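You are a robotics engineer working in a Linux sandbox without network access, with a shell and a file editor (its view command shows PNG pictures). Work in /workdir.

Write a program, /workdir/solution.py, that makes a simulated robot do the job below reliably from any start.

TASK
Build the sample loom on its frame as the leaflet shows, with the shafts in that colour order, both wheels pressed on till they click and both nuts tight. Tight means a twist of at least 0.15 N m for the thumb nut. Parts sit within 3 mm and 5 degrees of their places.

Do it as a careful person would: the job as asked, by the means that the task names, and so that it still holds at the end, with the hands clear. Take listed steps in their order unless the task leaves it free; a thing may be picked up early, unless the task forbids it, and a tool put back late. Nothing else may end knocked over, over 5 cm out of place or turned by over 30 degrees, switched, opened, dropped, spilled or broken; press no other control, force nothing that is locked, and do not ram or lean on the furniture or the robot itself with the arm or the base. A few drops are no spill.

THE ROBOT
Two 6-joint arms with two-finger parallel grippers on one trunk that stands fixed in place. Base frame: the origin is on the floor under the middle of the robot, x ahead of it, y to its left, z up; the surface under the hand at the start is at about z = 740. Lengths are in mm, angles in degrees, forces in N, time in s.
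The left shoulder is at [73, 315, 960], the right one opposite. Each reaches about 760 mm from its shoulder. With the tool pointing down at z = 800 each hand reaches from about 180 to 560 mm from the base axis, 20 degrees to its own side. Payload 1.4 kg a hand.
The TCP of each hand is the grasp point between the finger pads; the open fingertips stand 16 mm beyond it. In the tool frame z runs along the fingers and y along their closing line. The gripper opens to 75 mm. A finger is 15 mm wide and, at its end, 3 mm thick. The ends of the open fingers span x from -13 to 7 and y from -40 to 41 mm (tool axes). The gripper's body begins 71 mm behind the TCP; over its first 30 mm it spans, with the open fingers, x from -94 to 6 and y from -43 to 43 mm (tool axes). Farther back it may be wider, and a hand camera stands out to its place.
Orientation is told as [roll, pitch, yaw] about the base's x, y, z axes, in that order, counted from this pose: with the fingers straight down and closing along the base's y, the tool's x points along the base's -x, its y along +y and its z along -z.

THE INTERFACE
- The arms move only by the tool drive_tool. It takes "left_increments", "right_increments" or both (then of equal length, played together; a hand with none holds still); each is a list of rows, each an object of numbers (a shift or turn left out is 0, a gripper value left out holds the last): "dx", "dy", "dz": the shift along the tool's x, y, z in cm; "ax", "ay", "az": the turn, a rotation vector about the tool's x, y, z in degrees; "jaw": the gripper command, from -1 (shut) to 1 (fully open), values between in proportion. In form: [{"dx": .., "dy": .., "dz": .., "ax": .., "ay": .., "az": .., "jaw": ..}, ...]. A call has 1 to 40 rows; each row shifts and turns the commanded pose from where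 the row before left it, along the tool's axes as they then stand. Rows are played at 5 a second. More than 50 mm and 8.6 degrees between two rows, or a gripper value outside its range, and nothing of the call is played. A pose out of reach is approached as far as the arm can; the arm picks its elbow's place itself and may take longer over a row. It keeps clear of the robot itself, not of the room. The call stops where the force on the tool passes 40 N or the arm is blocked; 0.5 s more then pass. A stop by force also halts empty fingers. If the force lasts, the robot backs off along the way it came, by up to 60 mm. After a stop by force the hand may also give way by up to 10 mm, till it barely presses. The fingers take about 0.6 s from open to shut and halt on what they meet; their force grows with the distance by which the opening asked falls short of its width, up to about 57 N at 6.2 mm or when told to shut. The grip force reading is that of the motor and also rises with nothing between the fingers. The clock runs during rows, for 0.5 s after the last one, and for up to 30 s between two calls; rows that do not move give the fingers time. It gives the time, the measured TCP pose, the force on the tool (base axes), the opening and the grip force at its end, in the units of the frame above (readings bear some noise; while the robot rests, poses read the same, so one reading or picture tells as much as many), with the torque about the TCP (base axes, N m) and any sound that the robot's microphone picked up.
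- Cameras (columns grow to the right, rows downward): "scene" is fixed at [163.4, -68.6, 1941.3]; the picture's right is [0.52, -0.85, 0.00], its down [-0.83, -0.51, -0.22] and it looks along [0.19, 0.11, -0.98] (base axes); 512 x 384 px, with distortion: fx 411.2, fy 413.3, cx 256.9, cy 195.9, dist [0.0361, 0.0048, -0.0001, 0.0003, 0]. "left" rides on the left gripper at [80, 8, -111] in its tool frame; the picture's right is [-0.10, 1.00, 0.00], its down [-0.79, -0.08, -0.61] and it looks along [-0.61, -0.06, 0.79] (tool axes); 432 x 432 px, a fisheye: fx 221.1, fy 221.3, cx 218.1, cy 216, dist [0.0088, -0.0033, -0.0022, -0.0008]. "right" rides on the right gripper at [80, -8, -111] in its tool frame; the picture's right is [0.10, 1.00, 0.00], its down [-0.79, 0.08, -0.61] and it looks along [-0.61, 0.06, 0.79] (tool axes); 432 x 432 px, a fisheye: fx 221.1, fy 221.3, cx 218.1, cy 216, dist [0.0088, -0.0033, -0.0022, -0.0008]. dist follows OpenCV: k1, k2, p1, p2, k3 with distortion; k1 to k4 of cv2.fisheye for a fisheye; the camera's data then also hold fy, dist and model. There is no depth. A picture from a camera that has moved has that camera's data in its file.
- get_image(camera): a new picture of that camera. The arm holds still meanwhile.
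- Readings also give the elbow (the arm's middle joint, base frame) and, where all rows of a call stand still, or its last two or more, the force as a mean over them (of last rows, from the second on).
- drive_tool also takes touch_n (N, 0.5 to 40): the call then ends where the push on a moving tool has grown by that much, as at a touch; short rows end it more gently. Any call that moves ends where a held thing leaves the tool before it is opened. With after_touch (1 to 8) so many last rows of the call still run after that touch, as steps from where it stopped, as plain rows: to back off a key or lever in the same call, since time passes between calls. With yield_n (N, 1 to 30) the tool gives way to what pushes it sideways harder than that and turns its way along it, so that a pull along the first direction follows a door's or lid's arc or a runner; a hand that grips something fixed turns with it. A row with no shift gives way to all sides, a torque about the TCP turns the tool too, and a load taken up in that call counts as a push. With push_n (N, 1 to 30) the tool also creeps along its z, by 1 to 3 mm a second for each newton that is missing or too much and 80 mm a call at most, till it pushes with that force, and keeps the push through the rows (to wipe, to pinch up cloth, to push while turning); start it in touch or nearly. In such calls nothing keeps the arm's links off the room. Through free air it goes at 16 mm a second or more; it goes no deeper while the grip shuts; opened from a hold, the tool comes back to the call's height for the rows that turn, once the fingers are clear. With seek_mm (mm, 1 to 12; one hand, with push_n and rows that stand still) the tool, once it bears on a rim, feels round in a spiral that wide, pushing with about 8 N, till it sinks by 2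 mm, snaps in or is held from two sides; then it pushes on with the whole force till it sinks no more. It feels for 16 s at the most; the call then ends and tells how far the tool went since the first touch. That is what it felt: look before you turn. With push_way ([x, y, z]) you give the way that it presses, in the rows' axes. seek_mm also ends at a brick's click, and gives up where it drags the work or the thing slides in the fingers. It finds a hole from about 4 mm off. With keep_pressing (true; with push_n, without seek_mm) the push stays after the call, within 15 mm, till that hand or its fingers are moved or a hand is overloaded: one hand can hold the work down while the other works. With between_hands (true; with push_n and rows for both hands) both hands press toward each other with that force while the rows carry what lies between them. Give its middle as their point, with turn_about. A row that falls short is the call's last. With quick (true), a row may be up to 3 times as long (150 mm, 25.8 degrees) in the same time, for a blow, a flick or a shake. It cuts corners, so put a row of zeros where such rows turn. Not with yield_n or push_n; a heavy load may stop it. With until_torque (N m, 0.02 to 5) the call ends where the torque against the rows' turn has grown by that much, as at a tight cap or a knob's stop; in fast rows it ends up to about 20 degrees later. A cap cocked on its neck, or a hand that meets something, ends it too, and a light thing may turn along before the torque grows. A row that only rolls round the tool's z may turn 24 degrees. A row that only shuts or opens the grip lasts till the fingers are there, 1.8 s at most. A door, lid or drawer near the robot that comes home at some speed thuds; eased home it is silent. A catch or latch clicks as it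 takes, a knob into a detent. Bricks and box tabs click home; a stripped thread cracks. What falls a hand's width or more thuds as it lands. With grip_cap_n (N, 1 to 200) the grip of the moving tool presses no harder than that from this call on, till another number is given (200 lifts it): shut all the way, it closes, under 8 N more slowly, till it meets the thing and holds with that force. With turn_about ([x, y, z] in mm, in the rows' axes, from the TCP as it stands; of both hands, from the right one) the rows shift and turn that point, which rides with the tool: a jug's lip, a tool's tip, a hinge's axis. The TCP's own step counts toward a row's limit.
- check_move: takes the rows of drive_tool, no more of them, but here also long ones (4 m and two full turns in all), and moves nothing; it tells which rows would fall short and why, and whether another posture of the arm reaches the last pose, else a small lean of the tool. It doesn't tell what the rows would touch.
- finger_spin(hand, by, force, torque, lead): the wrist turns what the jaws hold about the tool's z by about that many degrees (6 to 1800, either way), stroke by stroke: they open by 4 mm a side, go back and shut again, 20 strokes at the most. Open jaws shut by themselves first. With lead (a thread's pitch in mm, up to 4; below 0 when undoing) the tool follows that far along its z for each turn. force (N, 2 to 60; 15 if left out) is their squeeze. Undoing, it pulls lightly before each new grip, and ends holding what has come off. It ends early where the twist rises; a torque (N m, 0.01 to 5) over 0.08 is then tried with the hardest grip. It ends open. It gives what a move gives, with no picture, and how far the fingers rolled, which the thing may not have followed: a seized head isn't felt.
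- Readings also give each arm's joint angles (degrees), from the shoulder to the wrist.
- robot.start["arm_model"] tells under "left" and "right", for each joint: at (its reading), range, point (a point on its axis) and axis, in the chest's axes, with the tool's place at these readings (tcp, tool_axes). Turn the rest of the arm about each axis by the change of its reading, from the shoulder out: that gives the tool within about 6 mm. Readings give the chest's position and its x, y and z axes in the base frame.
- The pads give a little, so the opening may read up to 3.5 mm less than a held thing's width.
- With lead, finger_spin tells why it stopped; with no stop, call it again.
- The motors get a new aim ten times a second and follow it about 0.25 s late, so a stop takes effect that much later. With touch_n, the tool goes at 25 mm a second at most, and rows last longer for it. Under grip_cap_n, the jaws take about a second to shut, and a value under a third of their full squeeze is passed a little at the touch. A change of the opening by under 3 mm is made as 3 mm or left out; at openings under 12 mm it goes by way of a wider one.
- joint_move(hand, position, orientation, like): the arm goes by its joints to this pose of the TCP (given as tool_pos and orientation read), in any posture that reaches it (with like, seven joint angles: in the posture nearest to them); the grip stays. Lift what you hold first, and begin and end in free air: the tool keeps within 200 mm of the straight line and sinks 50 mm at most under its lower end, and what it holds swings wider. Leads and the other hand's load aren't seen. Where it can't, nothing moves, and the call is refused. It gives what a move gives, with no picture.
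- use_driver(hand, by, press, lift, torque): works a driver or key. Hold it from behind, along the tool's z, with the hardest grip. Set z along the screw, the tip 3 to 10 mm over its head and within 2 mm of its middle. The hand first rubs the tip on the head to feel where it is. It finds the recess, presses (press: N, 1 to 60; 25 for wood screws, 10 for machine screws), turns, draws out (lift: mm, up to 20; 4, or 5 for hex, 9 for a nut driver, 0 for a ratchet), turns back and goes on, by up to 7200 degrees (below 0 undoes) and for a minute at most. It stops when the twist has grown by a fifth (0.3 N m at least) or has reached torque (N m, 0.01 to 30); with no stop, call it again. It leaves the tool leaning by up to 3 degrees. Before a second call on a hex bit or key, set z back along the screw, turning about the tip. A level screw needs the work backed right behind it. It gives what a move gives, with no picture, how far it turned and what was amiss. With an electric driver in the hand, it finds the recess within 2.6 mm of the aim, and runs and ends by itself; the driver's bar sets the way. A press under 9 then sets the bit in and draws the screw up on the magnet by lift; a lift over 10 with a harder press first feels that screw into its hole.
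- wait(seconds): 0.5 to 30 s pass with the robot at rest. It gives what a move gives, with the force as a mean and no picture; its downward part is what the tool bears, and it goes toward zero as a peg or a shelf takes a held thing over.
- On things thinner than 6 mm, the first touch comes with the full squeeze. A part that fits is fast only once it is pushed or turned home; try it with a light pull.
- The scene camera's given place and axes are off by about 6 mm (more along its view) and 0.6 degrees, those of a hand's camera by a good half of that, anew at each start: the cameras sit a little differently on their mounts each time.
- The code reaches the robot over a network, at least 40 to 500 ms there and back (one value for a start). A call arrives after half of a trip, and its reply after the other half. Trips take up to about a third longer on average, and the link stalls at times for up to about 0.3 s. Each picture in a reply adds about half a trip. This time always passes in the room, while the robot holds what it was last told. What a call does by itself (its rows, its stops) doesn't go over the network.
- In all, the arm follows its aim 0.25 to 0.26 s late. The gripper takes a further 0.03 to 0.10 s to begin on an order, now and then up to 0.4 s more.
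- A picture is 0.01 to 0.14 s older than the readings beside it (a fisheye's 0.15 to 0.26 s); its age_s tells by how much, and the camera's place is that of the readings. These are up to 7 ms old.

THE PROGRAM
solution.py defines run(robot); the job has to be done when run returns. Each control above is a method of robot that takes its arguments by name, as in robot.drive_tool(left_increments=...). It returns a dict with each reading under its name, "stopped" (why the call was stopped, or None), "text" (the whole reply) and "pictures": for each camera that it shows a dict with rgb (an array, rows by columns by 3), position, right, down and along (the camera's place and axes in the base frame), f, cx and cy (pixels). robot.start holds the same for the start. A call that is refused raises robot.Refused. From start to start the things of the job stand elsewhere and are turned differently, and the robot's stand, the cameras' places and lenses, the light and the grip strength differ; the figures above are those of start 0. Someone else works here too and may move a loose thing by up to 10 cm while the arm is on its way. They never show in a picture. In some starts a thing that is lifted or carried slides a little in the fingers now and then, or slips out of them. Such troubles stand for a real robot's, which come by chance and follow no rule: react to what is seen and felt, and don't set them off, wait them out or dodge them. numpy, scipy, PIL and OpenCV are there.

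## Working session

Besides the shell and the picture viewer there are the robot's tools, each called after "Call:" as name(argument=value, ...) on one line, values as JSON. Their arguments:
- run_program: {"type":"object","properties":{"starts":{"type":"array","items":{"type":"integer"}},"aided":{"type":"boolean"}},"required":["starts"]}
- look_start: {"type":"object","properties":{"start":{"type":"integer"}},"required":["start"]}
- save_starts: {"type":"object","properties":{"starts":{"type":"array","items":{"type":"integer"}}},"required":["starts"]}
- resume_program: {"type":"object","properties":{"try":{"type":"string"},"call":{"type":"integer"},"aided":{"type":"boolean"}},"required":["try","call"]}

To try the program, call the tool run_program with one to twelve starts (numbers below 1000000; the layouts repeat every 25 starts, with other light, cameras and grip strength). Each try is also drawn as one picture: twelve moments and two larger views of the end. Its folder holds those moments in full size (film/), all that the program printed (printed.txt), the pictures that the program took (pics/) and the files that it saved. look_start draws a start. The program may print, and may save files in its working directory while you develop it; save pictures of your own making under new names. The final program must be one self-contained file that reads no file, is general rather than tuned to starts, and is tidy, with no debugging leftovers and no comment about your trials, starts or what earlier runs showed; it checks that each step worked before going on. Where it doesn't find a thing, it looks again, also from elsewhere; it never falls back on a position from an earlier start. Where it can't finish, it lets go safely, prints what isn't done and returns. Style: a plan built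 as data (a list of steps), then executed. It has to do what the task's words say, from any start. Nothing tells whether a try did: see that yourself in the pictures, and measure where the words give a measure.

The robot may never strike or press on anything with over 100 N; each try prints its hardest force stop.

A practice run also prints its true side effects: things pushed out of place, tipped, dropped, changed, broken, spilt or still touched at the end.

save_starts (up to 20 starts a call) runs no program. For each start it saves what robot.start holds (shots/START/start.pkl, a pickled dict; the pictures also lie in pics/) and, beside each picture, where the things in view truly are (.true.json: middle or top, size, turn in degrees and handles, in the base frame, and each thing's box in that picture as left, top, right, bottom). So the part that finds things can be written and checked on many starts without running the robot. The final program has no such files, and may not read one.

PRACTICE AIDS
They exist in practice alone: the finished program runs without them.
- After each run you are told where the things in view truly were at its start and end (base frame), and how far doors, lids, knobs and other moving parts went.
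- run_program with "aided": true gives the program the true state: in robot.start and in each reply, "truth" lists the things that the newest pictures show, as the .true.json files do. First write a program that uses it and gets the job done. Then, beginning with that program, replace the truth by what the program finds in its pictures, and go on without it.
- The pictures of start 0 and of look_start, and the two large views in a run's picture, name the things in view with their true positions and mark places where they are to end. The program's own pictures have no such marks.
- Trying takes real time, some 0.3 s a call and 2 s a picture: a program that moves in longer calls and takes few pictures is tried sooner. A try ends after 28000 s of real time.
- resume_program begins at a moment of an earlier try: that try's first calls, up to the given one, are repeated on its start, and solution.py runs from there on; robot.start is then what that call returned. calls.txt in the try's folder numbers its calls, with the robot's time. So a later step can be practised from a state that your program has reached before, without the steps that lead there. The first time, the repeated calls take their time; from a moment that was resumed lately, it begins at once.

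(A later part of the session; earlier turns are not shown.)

View /workdir/v/a.png

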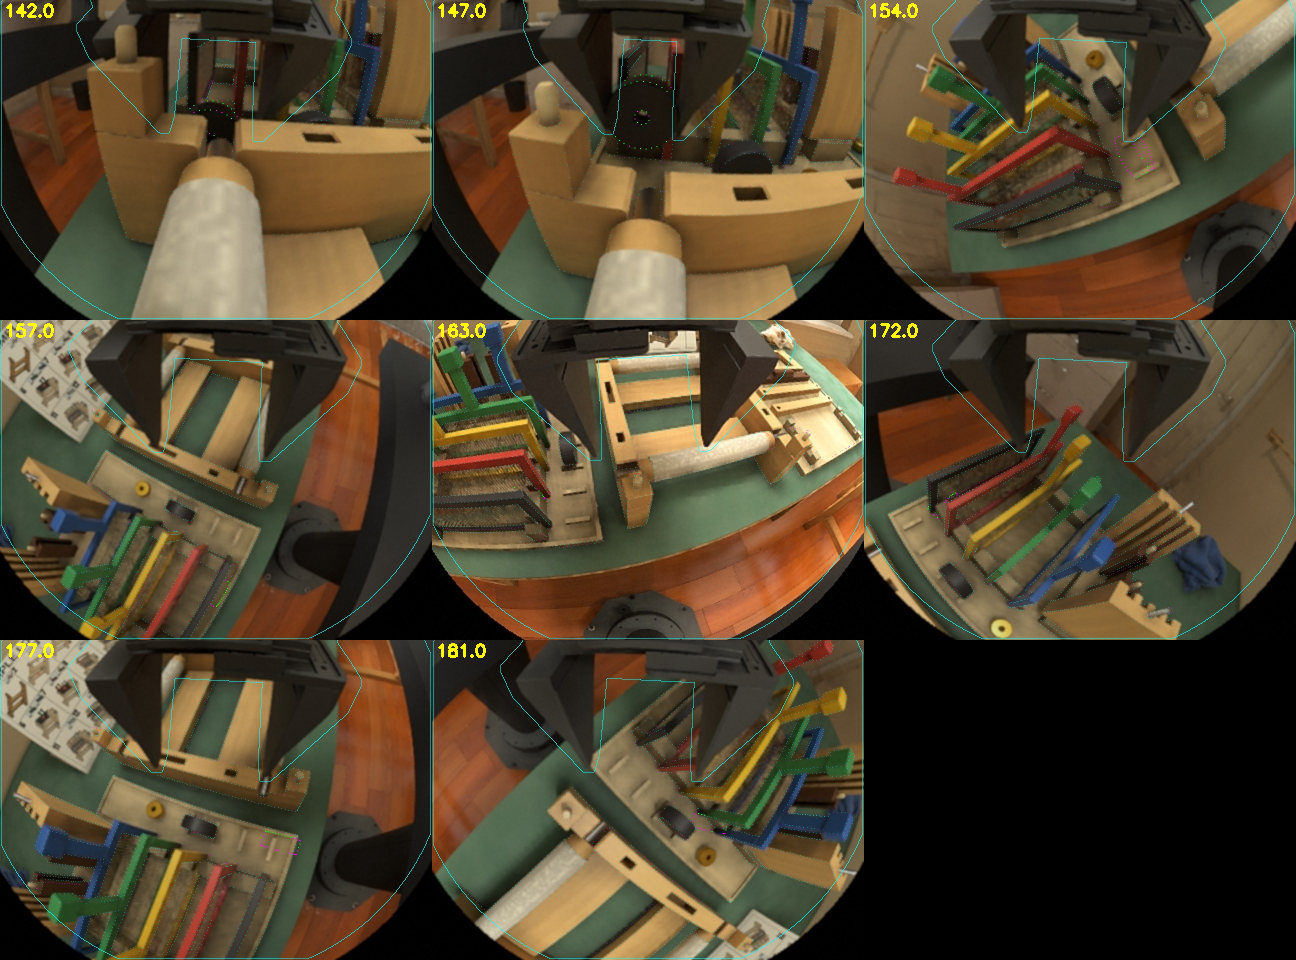

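View /workdir/runs/034_start61/film.png

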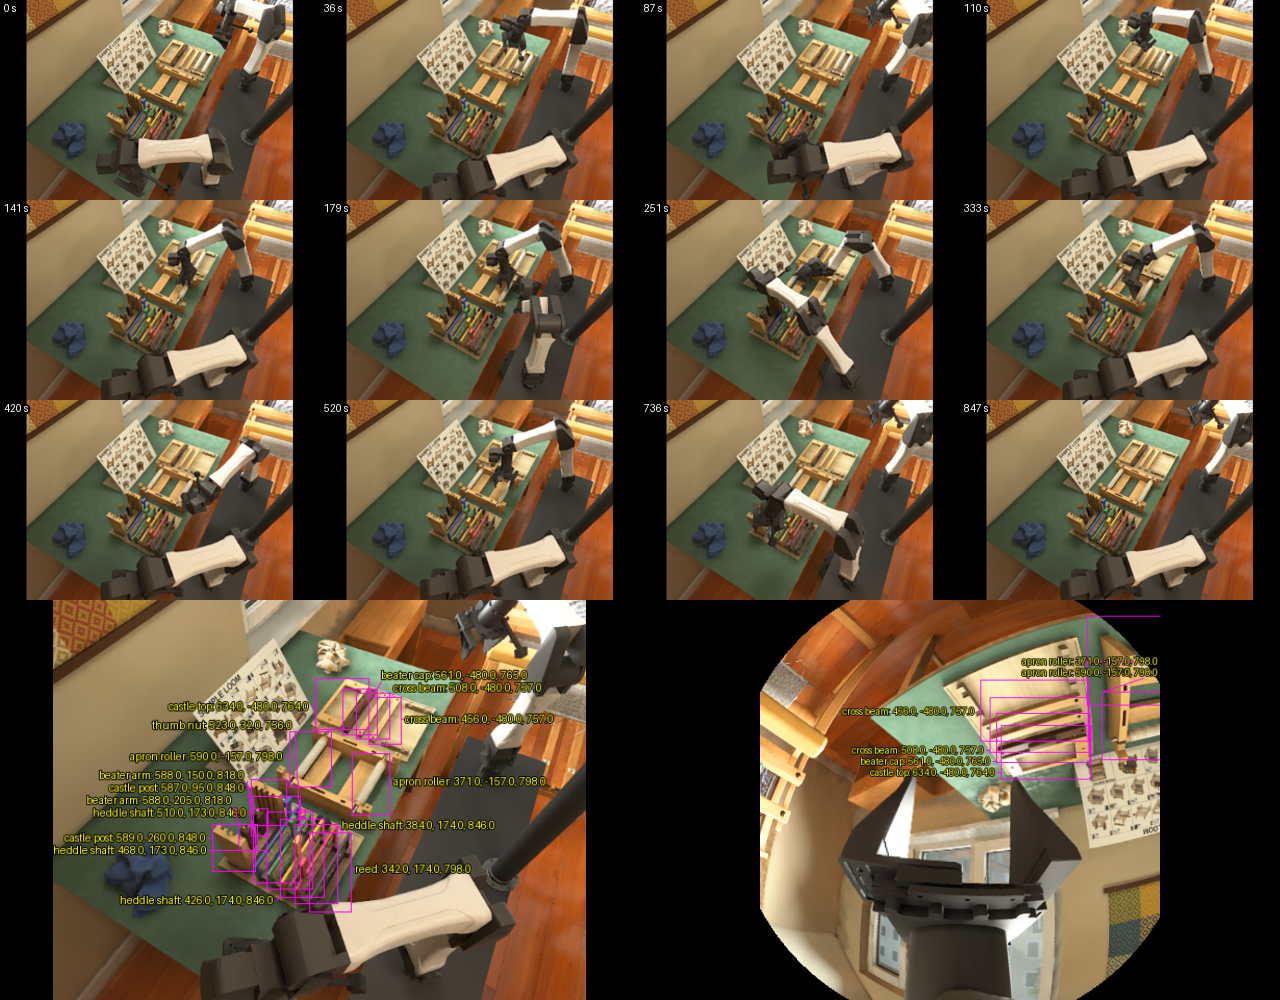

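```bash
cd /workdir; wc -l src/*.py; cat src/bench.py
```

```text
   158 src/arm.py
   159 src/belief.py
   342 src/bench.py
   701 src/build.py
    63 src/geo.py
    82 src/grasps.py
    89 src/hand.py
    55 src/kin.py
    96 src/kit.py
    23 src/main.py
   245 src/plan.py
    62 src/search.py
   127 src/shapes.py
    33 src/steps.py
   118 src/track.py
   142 src/vis.py
  2495 total
from plan import *

# ---------------------------------------------------------------- the workbench: what is on it, and looking at it
def aimed(position, heading, tilt):
    """A tool pose that leans forward from straight down by tilt, toward a heading (degrees)."""
    return pose(position, rot(Z * heading * DEG) @ rot(-Y * tilt * DEG) @ POINTING_DOWN)


PARKED = {hand: aimed((260, -520 * s, 1080), -35 * s, 25) for hand, s in SIDE.items()}
FIXTURE_AREAS = {"frame": ((300, 570), (-280, 80)), "tray": ((280, 550), (-610, -250)), "rack": ((160, 430), (50, 410)),
                 "leaflet": ((550, 820), (-340, 110))}
HOLDERS, CLUTTER_HEIGHT, BEHIND_RACK = ("frame", "tray", "rack"), 75, np.array([85, 85, 0])
SURVEY = [
    ("right", aimed((450, -100, 1010), 20, 18), "frame"), ("right", aimed((470, -430, 990), -10, 15), "tray"),
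    ("right", aimed((420, -300, 1010), 55, 35), "frame"), ("right", aimed((420, -280, 1000), -55, 25), "tray"),
    ("right", aimed((330, -450, 1000), 40, 50), "leaflet"), ("right", aimed((330, -200, 1010), -25, 40), None),
    ("left", aimed((440, 220, 1050), -10, 20), "rack"), ("left", aimed((400, 150, 1070), -70, 30), "frame"),
    ("left", aimed((440, 180, 1060), 25, 30), "rack"), ("left", aimed((300, 380, 1070), -35, 50), None),
    ("left", aimed((520, 100, 1060), -25, 40), "leaflet"), ("left", aimed((300, 120, 1080), 15, 40), None)]
IN_HOLDER, LYING_STILL = spread((1.2, 1.5, 0.3), (0.3, 0.5, 0.6)), spread((1.0, 1.0, 0.4), (0.3, 0.3, 0.6))
ON_SOMETHING, STEADY = spread((5, 5, 6), (3, 3, 5)), spread(0.15, 0.1)
PUSHED, ON_TABLE = spread((6, 6, 0), (0, 0, 2)), spread((20, 20, 0.2), (0.02, 0.02, 6))
ABSENT, PRESENT = 0.38, 0.53


def stances_of(part, ups):
    """The ways for a part to lie over the table's origin with one of these directions of its own upward."""
    found = []
    for up in ups:
        turn, axis = Rotation.align_vectors([Z], [up])[0].as_matrix(), ROUND_ABOUT.get(part.kind)
        corners = part.shape.bounds @ turn.T
        stance = pose((*-corners.mean(0)[:2], TABLE_Z + 6 - corners[:, 2].min()), turn)
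        sweep = 1 if axis is not None and abs(axis @ up) > 0.9 else 180 if part.kind in (*REVERSIBLE, "wheel") and up @ Z > 0.9 else 360
        found += [yawed(0, 0, 0, a) @ stance for a in range(0, sweep, 8)]
    return found


def resting_doubts(part, shift, turn):
    """Doubts about a part that rests on something, a little one and a wider one, and the level axes that they hold for."""
    tilt = 1.0 if np.ptp(apply(part.place, part.shape.skin)[:, 2]) > 60 or isinstance(part.parent, Arm) else 0.3
    doubts = [spread((s, s, s * tilt), (t * tilt, t * tilt, t)) for s, t in ((1, 1), (shift, turn))]
    return doubts, pose(part.shape.bounds.mean(0), part.place[:3, :3].T)


def resting_ups(part):
    """The directions of a part that may point upward once it has come to rest."""
    size = np.ptp(part.shape.bounds, axis=0)
    ups = [s * axis for axis, height in zip(np.eye(3), size) for s in both(1) if height < 2.2 * size.min()]
    if part.kind in ROUND_ABOUT:
        return [X, Y] if part.kind != "nut" else [Z, -Z, unit(X + Z), X]
    return ups


class Bench:
    def __init__(self, robot):
        self.belief, self.sounds, shapes = Belief(), [], kit_shapes()
        self.arms = {hand: Arm(self.belief, robot, hand, self.sounds) for hand in SIDE}
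        self.arms["left"].other, self.arms["right"].other = self.arms["right"], self.arms["left"]
        self.table = Thing(self.belief, "table", None, None, np.eye(4), spread(0, 0))
        self.table.loosen(spread((0, 0, 4), (0.7, 0.7, 0)), pose((100, 0, TABLE_Z)))
        self.fixtures = {kind: Thing(self.belief, kind, shapes[kind], self.table, np.eye(4), spread(0, 0)) for kind in HOLDERS}
        self.parts = {name: Thing(self.belief, kind, shapes[kind], self.fixtures[fixture], place, IN_HOLDER)
                      for name, (kind, fixture, place) in PACKING.items()}
        self.fixtures["leaflet"] = Thing(self.belief, "leaflet", shapes["leaflet"], self.table, np.eye(4), spread(0, 0))
        self.frame, self.scene, self.lay, self.rng = self.fixtures["frame"], [], {}, np.random.default_rng(0)

    def bodies(self, *without):
        """All that stands still, as (shape, pose)."""
        standing = [(t.shape, t.place) for t in self.scene if t not in without and not isinstance(t.parent, Arm)]
        return standing + [(TABLE, self.table.place), (STAND, np.eye(4))]

    def loads(self):
        return [(arm.load.shape, arm.load.place) for arm in self.arms.values() if arm.load is not None]

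    def move(self, arm, tool, opening=None):
        """Take an arm to a tool pose through free air, setting its jaws on the way if there is room for that, else on arrival."""
        goal, bodies = arm.reach([tool])[0], self.bodies()
        early = opening is None or min(clearance(balls_of(arm, None, w), bodies) for w in np.linspace(arm.opening, opening, 5)[1:]) > 6
        arm.travel(Router(arm, bodies, opening if early else None, self.rng).legs(goal), opening if early else None)
        if not early:
            arm.set_jaws(opening)

    def open_jaws(self, arm, *without):
        """Part the jaws as far as there is room, and stop pushing."""
        bodies, widths = self.bodies(*without), np.minimum(arm.opening + np.array([JAW_ROOM + 1, 14, 11, RELEASE_ROOM + 1.5]), 75)
        rooms = [clearance(as_balls(apply(arm.place, np.vstack(finger_points(width, 8)))), bodies, 3) for width in widths]
        arm.load = None
        arm.play([arm.command, arm.q, arm.q], next(w for w, room in zip(widths, rooms) if room >= rooms[-1] - 0.5), grip_cap_n=200)

    def withdraw(self, arm):
        """Draw an empty hand out, backward or upward, till nothing is between or close beside its fingers."""
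        bodies, other, options = self.bodies() + self.loads(), arm_balls(arm.other.hand, arm.other.joints, arm.other.opening), []
        least = min(clearance(balls_of(arm), bodies), 2.5) - 1.0
        for share in (0, 0.35, 0.65, 1):
            way = unit(share * Z - (1 - share) * arm.place[:3, 2])
            for distance in range(0, 121, 8):
                tool = shifted(arm.place, way * distance)
                q, margin = arm.solve(tool)
                balls = balls_of(arm, q)
                if distance and (margin < 1 or clearance(balls, bodies) < least or gap_between(balls, other) < 6):
                    break
                room = min(clearance(balls, bodies, 14), clearance(balls_of(arm, q, 0), bodies, 14))
                options.append((distance + 20 * share * (distance > 0) - 12 * room, distance, tool))
        _, distance, tool = min(options, key=lambda option: option[0])
        if distance:
            arm.glide(tool)

    def park(self, arm):
        if arm.miss(PARKED[arm.hand]) > 40:
            self.move(arm, PARKED[arm.hand])

    def make_room(self, arm, tool):
        """Park the other arm unless it is well clear of this arm's way to a pose."""
        way = np.linspace(arm.joints, arm.solve(tool)[0], 6)
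        if min(gap_between(balls_of(arm, q), balls_of(arm.other), 90) for q in way) < 80:
            self.park(arm.other)

    def snap(self, *arms):
        """New pictures from the arms' cameras, once these have come to rest."""
        arms[0].call("wait", seconds=0.5)
        pictures = []
        for arm in arms:
            arm.lens = arm.call("get_image", camera=arm.hand)["pictures"][arm.hand]
            pictures.append(Picture(arm.lens, functools.partial(hands_mask, arm=arm)))
        return pictures

    def landmarks(self, arm, *without):
        near = [t for t in self.scene if t.kind in HOLDERS or np.linalg.norm(t.place[:3, 3] - arm.camera.place[:3, 3]) < 420]
        return [t for t in near if t not in without and t.kind != "leaflet" and not isinstance(t.parent, Arm)]

    def orient(self, arm, picture, *without):
        """Correct an arm's errors by the things that stand still; a poor fit is tried again with more doubt."""
        before, best = self.belief.save(), None
        for arm_doubt, frame_doubt in ((0, 0), (3, 0), (1, 1)):
            self.belief.restore(before)
            arm.doubt(arm_doubt)
            self.frame.loosen(PUSHED * frame_doubt)
            fit = track(self.belief, picture, arm.camera, self.scene, self.landmarks(arm, *without), 0.35)
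            frame = fit.each.get(self.frame, Fit(0, 0.0, {}))
            share = min(fit.share, frame.share + 0.08) if frame.seen > 40 else fit.share
            if best is None or share > max(best[0] + 0.05, 0.35):
                best = share, fit, self.belief.save()
            if best[0] > 0.68 or fit.seen < 20 or (arm_doubt and frame.seen <= 40):
                break
        self.belief.restore(best[2])
        for thing, fit in best[1].each.items():
            if thing.kind in HOLDERS and fit.seen > 70 and fit.share < 0.3:
                self.find_moved(thing, arm, picture)
        return best[1]

    def find_moved(self, holder, arm, picture):
        """Search a picture for a holder that does not show where it stood."""
        group = [holder] + [thing for thing in self.scene if thing.parent is holder]
        stances = [yawed(0, 0, 0, a) @ pose((0, 0, TABLE_Z), holder.value[:3, :3]) for a in range(-15, 16, 3)]
        region = holder.value[:2, 3:] + both(135)
        search(self.belief, picture, arm.camera, self.scene, self.table, holder, group, stances, region, ON_TABLE, 0.6)
        self.note("moved?", holder.kind, picture.share)

    def look(self, arms, part, doubts, axes=np.eye(4)):
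        """Fit a part to new pictures, trying each doubt about its pose; tells how much of it should show and the share found."""
        pictures = self.snap(*arms)
        for arm, picture in zip(arms, pictures):
            self.orient(arm, picture, part)
        before, best = self.belief.save(), None
        for doubt in doubts:
            part.loosen(doubt, axes)
            fits = sorted(zip(arms, pictures), key=lambda view: -self.in_view(part, *view))
            fits = [track(self.belief, picture, arm.camera, self.scene, [part], ABSENT) for arm, picture in fits]
            seen = sum(fit.seen for fit in fits)
            share = sum(fit.seen * fit.share for fit in fits) / (seen + 1)
            if best is None or share > best[0] + 0.08:
                best = share, self.belief.save(), seen
            self.belief.restore(before)
            if share > 0.75:
                break
        self.belief.restore(best[1])
        self.note("look", part, pictures, (*best, doubt is not doubts[0]))
        return Fit(best[2], best[0], {})

    def in_view(self, part, arm, picture):
        bodies = [(t.shape, t.place) for t in self.scene]
        return boldness(visible_edges(picture, arm.camera.place, bodies, [self.scene.index(part)])).sum()

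    def note(self, *what):  #dev
        pass  #dev
  #dev
    def lookouts(self, arm, points, count, ranges, shunned=()):
        """Tool poses, with their joint angles, clear of the shunned sets of balls, from which an arm's camera has one of the points in view."""
        rng, size = self.rng, 25000
        cameras = np.tile(np.eye(4), (size, 1, 1))
        cameras[:, :3, :3] = Rotation.random(size, random_state=rng).as_matrix()
        sights = unit(np.c_[rng.uniform(-0.4, 0.4, size), rng.uniform(-0.7, -0.15, size), np.ones(size)])
        toward = np.einsum("nij,nj->ni", cameras[:, :3, :3], sights)
        cameras[:, :3, 3] = rng.choice([*points, points.mean(0)], size) - toward * rng.uniform(*ranges, (size, 1))
        tools = cameras @ inv(arm.camera.value)
        joints, margin = arm.solve(tools)
        bodies = self.bodies()

        def free(k):
            balls = balls_of(arm, joints[k])
            return ((balls[:, 2] - balls[:, 3]).min() > TABLE_Z + CLUTTER_HEIGHT and clearance(balls, bodies) > 24
                    and all(gap_between(balls, other, 45) > 40 for other in shunned))

        return [(tools[k], joints[k]) for k in itertools.islice(filter(free, np.flatnonzero((margin > 6) & (toward[:, 2] < 0.1))), count)]

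    def watch(self, arm, part, points, way):
        """Take an arm's camera to where it will best tell how points on a part lie on the frame, out of the other arm's way (tool poses)."""
        shunned = [balls_of(arm.other, q) for q in [None, *arm.other.solve(np.array(way))[0]]]
        choices = self.lookouts(arm, apply(part.place, points), 45 if part.kind == "nut" else 20, (130, 380), shunned)
        choices.sort(key=lambda choice: self.doubt_after(arm, choice[1], part, points, self.frame) + 0.004 * np.abs(choice[1] - arm.joints).sum())
        for tool, _ in choices[:3]:
            with contextlib.suppress(Trouble):
                return self.move(arm, tool, 75)
        raise Trouble(f"found no place for the {arm.hand} arm to look from")

    def doubt_after(self, arm, q, part, points, reference):
        """How unsure (mm) the points would be after a picture from these joint angles."""
        saved, reading = self.belief.save(), arm.q
        arm.q = arm.reading_at(q)
        arm.slacken(0.0)
        part.loosen(spread(1.2, 0.6))
        picture = Picture(arm.lens, functools.partial(hands_mask, arm=arm))
        edges, _, rows, gain = linearised(self.belief, picture, arm.camera, self.scene, [part, reference])
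        weight = boldness(edges) / (EDGE_SIGMA ** 2 * SAMPLES_PER_FACT * 2)
        self.belief.learn(gain, np.eye(rows.shape[1]) + rows.T @ (rows * weight[:, None]))
        link = part.relative_to(reference)[1]
        links = np.vstack([adjoint(pose(-np.array(point, float)))[:3] @ link for point in points])
        doubt = np.sqrt(np.trace(links @ self.belief.cov @ links.T) / len(points))
        self.belief.restore(saved)
        arm.q = reading
        return doubt

    def shown(self, arm, picture, tool, points):
        """How well (0 if not at all) each point would show in an arm's camera from a tool pose."""
        camera = tool @ arm.camera.value
        local = apply(inv(camera), points)
        ranges = np.linalg.norm(local, axis=1)
        free = cast([(t.shape, t.place) for t in self.scene], camera, unit(local))[0] > ranges - 12
        return free * (picture.clearance(picture.project(local)) > 12) * np.minimum(300 * (camera[2, 3] - points[:, 2]) / ranges ** 2, 1)

    def go_and_see(self, points, weights, avoid=None):
        """Move the arm whose camera can show these points best, not from a place to avoid. Gives the arm and how well each shows."""
        pictures = {arm: Picture(arm.lens, functools.partial(own_hand_mask, arm=arm)) for arm in self.arms.values() if arm.load is None}
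        views = [(arm, tool, self.shown(arm, picture, tool, points)) for arm, picture in pictures.items()
                 for tool, _ in self.lookouts(arm, points, 25, (180, 380))
                 if avoid is None or np.linalg.norm((tool @ arm.camera.value)[:3, 3] - avoid) > 130]
        if not views:
            raise Trouble("found no place to look from")
        arm, tool, shown = max(views, key=lambda view: view[2] @ weights)
        self.make_room(arm, tool)
        self.move(arm, tool, 75)
        return arm, shown

    def see(self, part, avoid=None):
        """Move an arm to where its camera shows a part well, and give that arm."""
        points = apply(part.place, part.shape.skin[::len(part.shape.skin) // 30 + 1])
        return self.go_and_see(points, np.ones(len(points)), avoid)[0]

    def confirm(self, part, avoid=None, shift=6):
        """Look at a part from a new side, and from another if that leaves doubt; tells whether it is there."""
        for _ in range(2):
            arm, before = self.see(part, avoid), part.value
            share = self.look([arm], part, *resting_doubts(part, shift, 3)).share
            if not ABSENT - 0.08 < share < PRESENT:
                break
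            avoid, part.value = arm.camera.place[:3, 3], before
        return share >= PRESENT

    def stand_level(self, part):
        """Set a nut that was found about upright square on what lies under it."""
        place = inv(self.table.place) @ part.place
        if part.kind == "nut" and place[2, 2] > 0.9:
            floor = cast(self.bodies(part), pose(part.place[:3, 3] + 10 * Z), -Z[None])[0][0]
            if abs(floor - 10) < 5:
                part.put(self.table, pose(place[:3, 3] - Z * (floor - 10)), LYING_STILL)

    def find(self, part, reach, stances, views=4):
        """Search for a part round the place where it was last known to be."""
        self.scene, last = [thing for thing in self.scene if thing is not part], inv(self.table.place) @ part.place
        region = apply(last, part.shape.bounds.mean(0))[:2, None] + both(reach)
        points = apply(self.table.place, [(x, y, TABLE_Z + 18) for x in np.linspace(*region[0], 8) for y in np.linspace(*region[1], 8)])
        weights = np.exp(-(np.linalg.norm(points - points.mean(0), axis=1) / reach) ** 2)
        for _ in range(views):
            arm, shown = self.go_and_see(points, weights)
            weights *= 1 - 0.9 * shown
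            picture, = self.snap(arm)
            self.orient(arm, picture)
            found = search(self.belief, picture, arm.camera, self.scene + [part], self.table, part, [part], stances, region, ON_SOMETHING, PRESENT)
            self.note("found", part, [picture])
            if found:
                self.scene.append(part)
                if self.confirm(part, arm.camera.place[:3, 3], 3):
                    self.stand_level(part)
                    return True
                self.scene.remove(part)
        part.put(self.table, last, ON_SOMETHING)
        return False

    def find_again(self, part):
        """Look where a part last lay, then round about, lying as it did, then farther and lying in any way."""
        last = inv(self.table.place) @ part.place
        lay = self.lay.get(part, last)
        if np.linalg.norm((last - lay)[:2, 3]) < 60:
            if part in self.lay:
                part.put(self.table, lay, LYING_STILL)
            self.scene.append(part)
            if self.confirm(part):
                return self.stand_level(part)
            part.put(self.table, shifted(last, BEHIND_RACK * (part.kind == "nut" and part not in self.lay)), ON_SOMETHING)
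        up = np.eye(3)[np.abs(lay[2, :3]).argmax()]
        if not (self.find(part, 135, stances_of(part, [up * np.sign(up @ lay[2, :3])]), 3)
                or self.find(part, 225, stances_of(part, resting_ups(part)), 4)):
            raise Trouble("did not find it")

    def survey(self):
        """Find the frame, the tray and the rack, and learn the arms' errors from views all round."""
        for arm in self.arms.values():
            arm.jump(arm.q + np.array([0, 0, -4, -6, 0, 0]) * DEG)
        self.park(self.arms["left"])
        for hand, tool, kind in SURVEY:
            arm = self.arms[hand]
            self.park(arm.other)
            self.move(arm, tool, 75)
            picture, = self.snap(arm)
            fixture = self.fixtures.get(kind)
            if fixture is not None and fixture not in self.scene:
                group = [fixture] + [t for t in self.parts.values() if t.parent is fixture and t.kind not in ("top", "nut")]
                stances = [yawed(0, 0, TABLE_Z, a) @ (LEAFLET_LEAN if kind == "leaflet" else np.eye(4)) for a in range(-15, 16, 3)]
                if kind == "leaflet":
                    self.orient(arm, picture)
                if search(self.belief, picture, arm.camera, self.scene + group, self.table, fixture, group, stances, FIXTURE_AREAS[kind], ON_TABLE, 0.45):
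                    self.scene += group
                self.note("found", fixture, [picture])
            elif self.scene:
                fit = self.orient(arm, picture)  #dev
                self.note("survey", fit, [picture])
                #final self.orient(arm, picture)
        missing = [kind for kind in HOLDERS if self.fixtures[kind] not in self.scene]
        if missing:
            raise Trouble("did not find the " + " or the ".join(missing))
        with contextlib.suppress(Trouble):
            self.find_again(self.parts["castle top"])
```

```bash
cd /workdir; cat src/steps.py
```

```text
from bench import *

# ---------------------------------------------------------------- the leaflet, as data
# part: what to fit; seat: its pose on the frame; way: the direction in which it goes home; depth: how far it goes in;
# mates: points on the part and what each of them enters; finish: what makes it fast.
Step = collections.namedtuple("Step", "part seat way depth mates finish", defaults=[None])
SIDES = {"left": SIDE_Y, "right": -SIDE_Y}
CASTLE_TOP = RAIL_TOP + POST_HEIGHT


def upright(name, x, tenon):
    return [Step(f"{side} {name}", yawed(x, y, RAIL_TOP, 180 * (y < 0)), -Z, TENON, [((t, 0, -TENON), "frame") for t in both(tenon)])
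            for side, y in SIDES.items()]


def across(name, x, z, depth, reach, support):
    return Step(name, yawed(x, 0, z), -Z, depth,
                [((0, np.sign(y) * reach, 0), f"{side} {support}" if support else "frame") for side, y in SIDES.items()])


PLAN = [
    *[across(f"{end} roller", x, AXLE_HEIGHT, 31, 110, None) for end, x in ROLLER_X.items()],
    *[Step(f"{end} wheel", yawed(x, -136, AXLE_HEIGHT), Y, 14, [((0, 9, 0), f"{end} roller")], "press") for end, x in ROLLER_X.items()],
    *[across(f"{end} beam", BEAM_X[end], CORNER_TOP, 15, SIDE_Y, None) for end in ("back", "front")],
    *upright("post", POST_X, 25),
    *[across(f"{colour} shaft", POST_X + GROOVES[colour], RAIL_TOP, POST_HEIGHT, 106, "post") for colour in ("blue", "green", "yellow", "red")],
    across("castle top", POST_X, CASTLE_TOP, 24, SIDE_Y, "post"),
    *[Step(f"{side} nut", yawed(POST_X, y, CASTLE_TOP + 12), -Z, 12, [((0, 0, 0), f"{side} post")], "screw")
      for side, y in reversed(SIDES.items())],
    *upright("beater arm", ARM_X, 7),
    across("reed", ARM_X, RAIL_TOP, ARM_HEIGHT, 106, "beater arm"),
    across("beater cap", ARM_X, RAIL_TOP + ARM_HEIGHT, 13, 117, "beater arm")]
SEATS = {step.part: step.seat for step in PLAN}
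```

```bash
cd /workdir; sed -n 1,360p src/build.py
```

```text
from steps import *

# ---------------------------------------------------------------- taking parts and fitting them
IN_JAWS, SLID, SLID_FAR = spread((1.2, 0.7, 1.2), (0.8, 2.0, 0.8)), spread((0.5, 0.1, 0.5), (0.15, 0.5, 0.15)), spread((6, 0.5, 6), (1, 9, 1))
SEATED = spread((0.5, 0.7, 0.3), (0.3, 0.3, 0.4))
# For fits unlike the rest: how near (mm) the aim has to be, how far past the way in the stroke aims, and how far down counts as in.
FITS = {"roller": (1.8, 18, 6), "wheel": (1.1, 9, 4), "nut": (0.9, 8, 3)}
THREAD, SWEEP_STEP, NUT_ROOM, TIGHT = 5.0, 8, 42, 0.2
ATTEMPTS, REPEATS, INSECURE = 9, 4, 100.0
RACK_PULLS, OUT_OF_PLACE = (0, 32, 50, 70, 95, 115), 30
WORK_AREA = np.array([(-165, -620), (180, 640)])


class Builder(Bench):
    def __init__(self, robot):
        super().__init__(robot)
        self.placed, self.vouched, self.scatter, self.rack_stood = set(), set(), 0.0, None

    def varied(self, grasps):
        """The grasps with their costs shaken up, the more so the more attempts at a step have failed."""
        extra = {grasp.family: self.scatter * self.rng.uniform() for grasp in grasps}
        return [grasp._replace(cost=grasp.cost + extra[grasp.family]) for grasp in grasps]

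    def way_home(self, step):
        return self.frame.place[:3, :3] @ step.way

    def hover(self, step):
        """From the seat back to where the part is lined up (room axes)."""
        return -self.way_home(step) * (62 if step.part == "castle top" else step.depth + 16)

    def seat(self, step, height=0.0):
        """The part's pose at a height short of its seat, led by where its mates truly are."""
        seat = self.frame.place @ shifted(step.seat, -step.way * height)
        points = apply(seat, [point for point, _ in step.mates])
        led = np.array([point if mate == "frame" else self.lead(mate, point) for point, (_, mate) in zip(points, step.mates)])
        way = self.way_home(step)
        led -= np.outer((led - points) @ way, way)
        turn = rot(np.cross(unit(points[-1] - points[0]), unit(led[-1] - led[0])))
        return pose(led.mean(0) + turn @ (seat[:3, 3] - points.mean(0)), turn @ seat[:3, :3])

    def lead(self, name, point):
        """Where a point goes that belongs to a fitted part, given how that part truly sits."""
        nominal = self.frame.place @ SEATS[name]
        return apply(self.parts[name].place @ self.nearest_turn(self.parts[name], nominal) @ inv(nominal), point)

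    @staticmethod
    def nearest_turn(part, place):
        """The symmetry of a part that brings it nearest to a pose."""
        turn = part.place[:3, :3].T @ place[:3, :3]
        if part.kind in ROUND_ABOUT:
            axis = ROUND_ABOUT[part.kind]
            *vector, scalar = Rotation.from_matrix(turn).as_quat()
            return pose(turn=rot(axis * 2 * np.arctan2(axis @ vector, scalar)))
        return max((s for s, _ in symmetries(part.kind)), key=lambda s: np.trace(s[:3, :3].T @ turn))

    def access(self, arm, step, grasps=None):
        """How well an arm can fit a part by these grasps, or by the one it has."""
        part, screwed = self.parts[step.part], step.finish == "screw"
        seat = self.seat(step, THREAD * screwed)
        turns = np.array([seat @ yawed(0, 0, 0, -a) @ inv(seat) for a in range(10, 150, 10)])

        def short_sweep(q):
            return (1 - np.cumprod(arm.solve(turns @ forward(arm.hand, q))[1] > 4)).sum() / 5

        return Access(arm, part.kind, seat, grasps or [arm.grasp._replace(tool=inv(part.value))],
                      functools.partial(placing_stops, self.hover(step) - Z * THREAD * screwed, turns[1:2] if screwed else []),
                      self.bodies(part), short_sweep if screwed else None, spare=1.0 if grasps else 0.3)

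    def picking(self, part, place, grasps, snug=False):
        """How well each arm can take a part from a place; snug, with less room all round."""
        room, run, spare = (9.0, 36.0, 0.6) if snug else (JAW_ROOM, BACK_OFF, 1.0)
        grasps, stops = [g._replace(room=room, run=run) for g in grasps], functools.partial(picking_stops, room=room, run=run)
        return [Access(arm, part.kind, place, grasps, stops, self.bodies(part), spare=spare) for arm in self.arms.values()]

    def chain(self, step):
        """The holds, in order, that take a part from where it is to its seat; none if it has to be laid down first."""
        part = self.parts[step.part]
        grasps, bodies = self.varied(grasps_on(part.kind, part.shape)), self.bodies(part)
        placing = [self.access(arm, step, grasps) for arm in self.arms.values()]

        def passed_on(firsts):
            return [] if part.kind == "nut" else relay(part, firsts, [hold for access in placing for hold in access.holds(2)], bodies)

        if isinstance(part.parent, Arm):
            held = [Hold(0.0, part.parent, part.parent.grasp._replace(tool=inv(part.value)))]
            usable = held if self.access(part.parent, step).holds(0) else []
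            return (held[0].grasp.cost < INSECURE and usable) or passed_on(held) or usable
        firsts = []
        for snug in (False, True):
            picking = self.picking(part, part.place, grasps, snug)
            direct = direct_holds(picking, placing)
            if direct and direct[0].cost < PASS_COST + 4:
                return direct
            firsts += [hold for access in picking for hold in access.holds(1)]
            chains = [chain for chain in (direct, passed_on(firsts)) if chain]
            if chains:
                return min(chains, key=lambda chain: sum(hold.cost + PASS_COST for hold in chain))
        if not firsts:
            raise Trouble("found no way to take hold of it")
        return [min(firsts, key=lambda hold: hold.cost)]

    def lose(self, part):
        """Give up the belief that a part is held, or lies where it lay."""
        for arm in self.arms.values():
            arm.load = None if arm.load is part else arm.load
        part.put(self.table, inv(self.table.place) @ part.place, ON_SOMETHING)
        self.scene = [thing for thing in self.scene if thing is not part]
        self.placed.discard(part)
        self.vouched.discard(part)

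    @staticmethod
    def grips(arm, grasp):
        return -5 < arm.opening - grasp.width < 3.5

    def check_grip(self, arm, grasp):
        if not self.grips(arm, grasp):
            raise Trouble(f"the {arm.hand} hand does not hold it")

    def look_held(self, arm, *helpers, doubt=SLID):
        """Look at what a hand holds; if it is not seen as expected, search for it between the pads."""
        self.check_grip(arm, arm.grasp)
        fit = self.look([arm, *helpers], arm.load, [doubt, SLID_FAR], inv(arm.load.value))
        if fit.seen > 25 and fit.share < ABSENT + 0.05:
            self.find_in_hand(arm, max(fit.share + 0.2, PRESENT))

    def find_in_hand(self, arm, need):
        """Search for a part that has slid down or swung round between the pads; tells whether it was found."""
        part, (picture,) = arm.load, self.snap(arm)
        held, before, about, down = part.value, self.belief.save(), pose((-2, 0, 6)), unit(-arm.place[2, :3] * (1, 0, 1))
        best, fingers = (need, before), [hand_balls(max(round(arm.opening) + extra, 0), 4) for extra in (8, -3)]
        for slide, angle in itertools.product(range(0, 71, 10), range(-90, 91, 12)):
            place = about @ pose(turn=rot(Y * angle * DEG)) @ inv(about) @ shifted(held, down * slide)
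            wide, narrow = (clearance(balls, [(part.shape, place)], 5) for balls in fingers)
            if wide > -1 and narrow < 2:
                part.put(arm, place, np.zeros(6))
                part.loosen(SLID_FAR, inv(place))
                fit = track(self.belief, picture, arm.camera, self.scene, [part])
                best = max(best, (fit.share * fit.seen / (fit.seen + 5), self.belief.save()), key=lambda option: option[0])
                self.belief.restore(before)
        self.belief.restore(best[1])
        self.note("in hand?", best[0], offset(held, part.value) / spread(1, 1))
        return best[0] > need

    def close_on(self, part, hold, **options):
        """From in front of a part: look, go in and shut the jaws on it. Gives the tool's pose on the part."""
        arm, grasp, viewers = hold.arm, hold.grasp, [hold.arm]

        def tool_at(distance):
            return backed(part.place @ grasp.tool, distance, grasp.back)

        def check(first):
            doubts, axes = resting_doubts(part, 4, 3)
            fit = self.look(viewers, part, [doubts[0] if first else STEADY, doubts[1]], axes)
            if fit.seen > 12 and fit.share < ABSENT + 0.05 and part not in self.vouched and not isinstance(part.parent, Arm):
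                raise Trouble("it is not where it was")
            return fit.seen

        if check(True) < 15 and arm.other.load is None:
            self.watch(arm.other, part, [part.shape.bounds.mean(0)], [tool_at(0), shifted(tool_at(0), Z * 2 * LIFT)])
            viewers.append(arm.other)
            check(False)
        if min(clearance(balls_of(arm, q), self.bodies(part)) for q in arm.reach([tool_at(24), tool_at(0)])) < 0.3:
            raise Trouble("there is too little room round it")
        arm.stroke(tool_at(grasp.run), tool_at(24), 0.7)
        check(False)
        if arm.miss(tool_at(24)) > 4:
            arm.stroke(tool_at(grasp.run), tool_at(24), 0.7)
        for allowed in (2.6, 3.5, 4.5) if part.kind == "nut" else (3.5, 3.5, 4.5):
            arm.stroke(tool_at(min(grasp.run, 38)), tool_at(0))
            miss = offset(tool_at(0), arm.place)
            self.note("closing", miss / spread(1, 1), arm.trim / DEG)
            if np.linalg.norm(miss[:3] * (1, 1, 0.7)) < allowed:
                arm.set_jaws(0, **options)
                return nudged(grasp.tool, miss * (1, 0, 1, 0, 1, 0))
            arm.glide(backed(arm.place, 30, grasp.back))
            arm.stroke(tool_at(grasp.run), tool_at(24), 0.7)
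        raise Trouble("the jaws did not get round it")

    def come_to(self, part, hold):
        self.move(hold.arm, backed(part.place @ hold.grasp.tool, hold.grasp.run, hold.grasp.back), min(hold.grasp.width + hold.grasp.room, 75))

    @staticmethod
    def attach(part, hold, tool):
        part.put(hold.arm, inv(tool), IN_JAWS, tool)
        hold.arm.load, hold.arm.grasp = part, hold.grasp

    def pick(self, part, hold, up):
        """Take a part and draw it clear, along a direction."""
        arm, self.lay[part] = hold.arm, inv(self.table.place) @ part.place
        self.park(arm.other)
        self.come_to(part, hold)
        tool = self.close_on(part, hold)
        self.check_grip(arm, hold.grasp)
        self.attach(part, hold, tool)
        skin = apply(part.place, part.shape.skin)
        rise = next((h for h in np.arange(LIFT, 180, 10) if clearance(as_balls(skin + up * h), self.bodies(), 7) > 6), LIFT)
        arm.glide(shifted(arm.place, up * rise))
        self.look_held(arm)

    def pass_over(self, part, giver, taker):
        place = meeting_place(giver, taker, part.shape, self.bodies())
        if place is None:
            raise Trouble("found no place to pass it from hand to hand")
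        self.park(taker.arm)
        self.move(giver.arm, place @ giver.grasp.tool)
        self.look_held(giver.arm)
        self.come_to(part, taker)
        self.look_held(giver.arm, taker.arm)
        tool = self.close_on(part, taker)
        self.check_grip(taker.arm, taker.grasp)
        try:
            self.open_jaws(giver.arm)
        finally:
            self.attach(part, taker, tool)
        giver.arm.glide(backed(giver.arm.place, max(BACK_OFF, giver.grasp.depth + 20)))
        self.look_held(taker.arm, giver.arm)

    def make_way(self, part):
        """Draw the rack toward the robot as far as it takes to get at a part that lies behind it."""
        rack, grasps, costs = self.fixtures["rack"], grasps_on(part.kind, part.shape), []
        stands = rack.value
        for pull in RACK_PULLS:
            rack.value = shifted(stands, -X * pull)
            free = clearance(as_balls(apply(rack.place, rack.shape.skin)), [(STAND, np.eye(4)), (self.frame.shape, self.frame.place)]) > 6
            holds = [hold for access in self.picking(part, part.place, grasps) for hold in access.holds(1)] if free or not pull else []
            costs.append(min([hold.cost for hold in holds], default=np.inf) + (2.5 + pull / 40) * (pull > 0))
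        rack.value = stands
        if np.argmin(costs):
            self.rack_stood = stands if self.rack_stood is None else self.rack_stood
            self.slide_rack(-X * (RACK_PULLS[np.argmin(costs)] + 3))

    def slide_rack(self, shift):
        rack = self.fixtures["rack"]
        others = self.bodies(rack, *(thing for thing in self.scene if thing.parent is rack))

        def hindrance(arm, q):
            tool = shifted(forward(arm.hand, q), shift)
            ends, margins = arm.solve(np.array([tool, backed(tool)]))
            return 12 / margins.min() if margins.min() > 4 and min(clearance(balls_of(arm, end), others) for end in ends) > 8 else np.inf

        holds = [hold for arm in self.arms.values() for hold in Access(
            arm, "rack", rack.place, self.varied(grasps_on("rack", rack.shape)), lambda *way: picking_stops(*way)[:3], self.bodies(),
            functools.partial(hindrance, arm)).holds(2)]
        if not holds:
            raise Trouble("found no way to slide the rack")
        _, arm, _ = hold = min(holds, key=lambda hold: hold.cost)
        self.vouched.add(rack)
        self.park(arm.other)
        self.come_to(rack, hold)
        self.close_on(rack, hold)
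        self.check_grip(arm, hold.grasp)
        start, goal = arm.place, shifted(arm.place, shift)
        try:
            for lead in (0, 0.7, 1.0):
                short = (goal - arm.place)[:3, 3] * (1, 1, 0)
                if np.linalg.norm(short) > 7:
                    arm.glide(shifted(goal, lead * short.clip(-20, 20)), 3.0)
            arm.relax()
        finally:
            rack.value = shifted(rack.value, (arm.place - start)[:3, 3] * (1, 1, 0))
        self.open_jaws(arm, rack)
        self.look([arm], rack, [PUSHED, ON_TABLE])
        self.withdraw(arm)
        self.note("slid", shift, offset(self.rack_stood, rack.value) / spread(1, 1))

    def put_rack_back(self):
        """Return the rack to where it stood if it was drawn far from there."""
        for _ in range(3 * (self.rack_stood is not None)):
            shift = (self.rack_stood - self.fixtures["rack"].value)[:3, 3] * (1, 1, 0)
            if np.linalg.norm(shift) > OUT_OF_PLACE:
                self.slide_rack(shift)

    def free_places(self, arm):
        """Places on the table or in the tray, beside the loom, where an arm can lay down what it holds; each with its tool pose."""
        part, bodies, grasp = arm.load, self.bodies(), arm.grasp._replace(tool=inv(arm.load.value))
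        stances, area = stances_of(part, [Z] if part.kind == "nut" else resting_ups(part)), self.frame.value[:2, 3] + WORK_AREA
        for height, _ in itertools.product((-4.5, 8, 30), range(1500)):
            spot = self.rng.uniform(*area)
            floor = 300 - cast(bodies, self.table.place @ pose((*spot, TABLE_Z + 300)), -Z[None])[0][0]
            place = self.table.place @ shifted(stances[self.rng.integers(len(stances))], (*spot, floor + height))
            skin = apply(place, part.shape.skin)
            if floor < 10 and ((skin[:, :2] > area[0]) & (skin[:, :2] < area[1])).all() and all(
                    clearance(as_balls(skin + shift), bodies, 1) > 0.3 for shift in (15 * X, -15 * X, 15 * Y, -15 * Y)):
                cost, turn = Access(arm, part.kind, place, [grasp], picking_stops, bodies).best(0)
                if np.isfinite(cost):
                    yield shifted(place @ turn, -Z * (height + 6)), place @ turn @ grasp.tool

    def set_down(self, arm, step=None):
        """Lay down what a hand holds; with a step, where it can best be taken from again for that."""
        part, places = arm.load, list(itertools.islice(self.free_places(arm), 25 if step else 1))
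        if not places:
            raise Trouble("found no place to lay it down")
        if step:
            grasps = grasps_on(part.kind, part.shape)
            placing = [self.access(other, step, grasps) for other in self.arms.values()]
            places.sort(key=lambda option: sum(hold.cost - 1000 for hold in direct_holds(self.picking(part, option[0], grasps), placing)))
        place, tool = places[0]
        self.park(arm.other)
        self.move(arm, shifted(tool, Z * LIFT))
        arm.stroke(shifted(tool, Z * LIFT), shifted(tool, Z * 20), 0.7)
        arm.stroke(shifted(tool, Z * 35), tool)
        self.lay[part] = inv(self.table.place) @ shifted(place, (arm.place - tool)[:3, 3] * (1, 1, 0))
        self.lose(part)
        self.open_jaws(arm)
        arm.glide(backed(arm.place, BACK_OFF, arm.grasp.back))

    def fetch(self, step):
        """Get the part into the hand that will fit it."""
        part = self.parts[step.part]
        for _ in range(7):
            if part not in self.scene:
                self.find_again(part)
            if part.kind == "nut" and part.parent is self.table and part.value[2, 3] < TABLE_Z + 4:
                self.make_way(part)
            chain = self.chain(step)
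            self.note("chain", chain)
            if not isinstance(part.parent, Arm):
                self.pick(part, chain[0], -self.way_home(step) if part.parent is self.frame else self.table.place[:3, 2])
            elif not chain:
                self.set_down(part.parent, step)
            elif len(chain) == 1:
                return chain[0].arm
            else:
                self.pass_over(part, *chain[:2])
        raise Trouble("could not get a hold on it that suits its place")

    def line_up(self, step, arm):
        """Bring the held part in front of its seat, with the other hand's camera on it; gives its tool pose by height."""
        part, helper = arm.load, arm.other
        turn = self.access(arm, step).best(0)[1]

        def tool_at(height):
            """For that height, or for the nearest lower one if that is beyond the arm."""
            tools = np.array([self.seat(step, h) @ turn @ inv(part.value) for h in (height, *np.arange(height - 3, step.depth + 6, -3))])
            return tools[np.argmax(arm.solve(tools)[1] > 1.5)]

        self.park(helper)
        self.move(arm, tool_at(np.linalg.norm(self.hover(step)) + 10))
        self.look_held(arm)
        arm.glide(tool_at(step.depth + 8))
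        way = [tool_at(step.depth + 29), tool_at(step.depth / 2), tool_at(0), backed(tool_at(0), 40, arm.grasp.back)]
        self.watch(helper, part, [point for point, _ in step.mates], way)
        return tool_at

    def misses(self, step):
        """For each mating point: how far it is beside its way in, and how far short of its seat (frame axes)."""
        part = self.parts[step.part]
        points, seat = [point for point, _ in step.mates], self.seat(step)
        now = apply(part.place @ self.nearest_turn(part, seat), points)
        heights = (apply(seat, points) - now) @ self.frame.place[:3, :3] @ step.way
        wanted = apply(self.seat(step, np.clip(heights.mean(), 0, step.depth)), points)
        aside = (now - wanted) @ self.frame.place[:3, :3]
        return aside - np.outer(aside @ step.way, step.way), heights

    def height(self, step):
        return self.misses(step)[1].max()

    def gauge(self, step, arm, doubt=SLID):
        self.look_held(arm, arm.other, doubt=doubt)
        aside, heights = self.misses(step)
```

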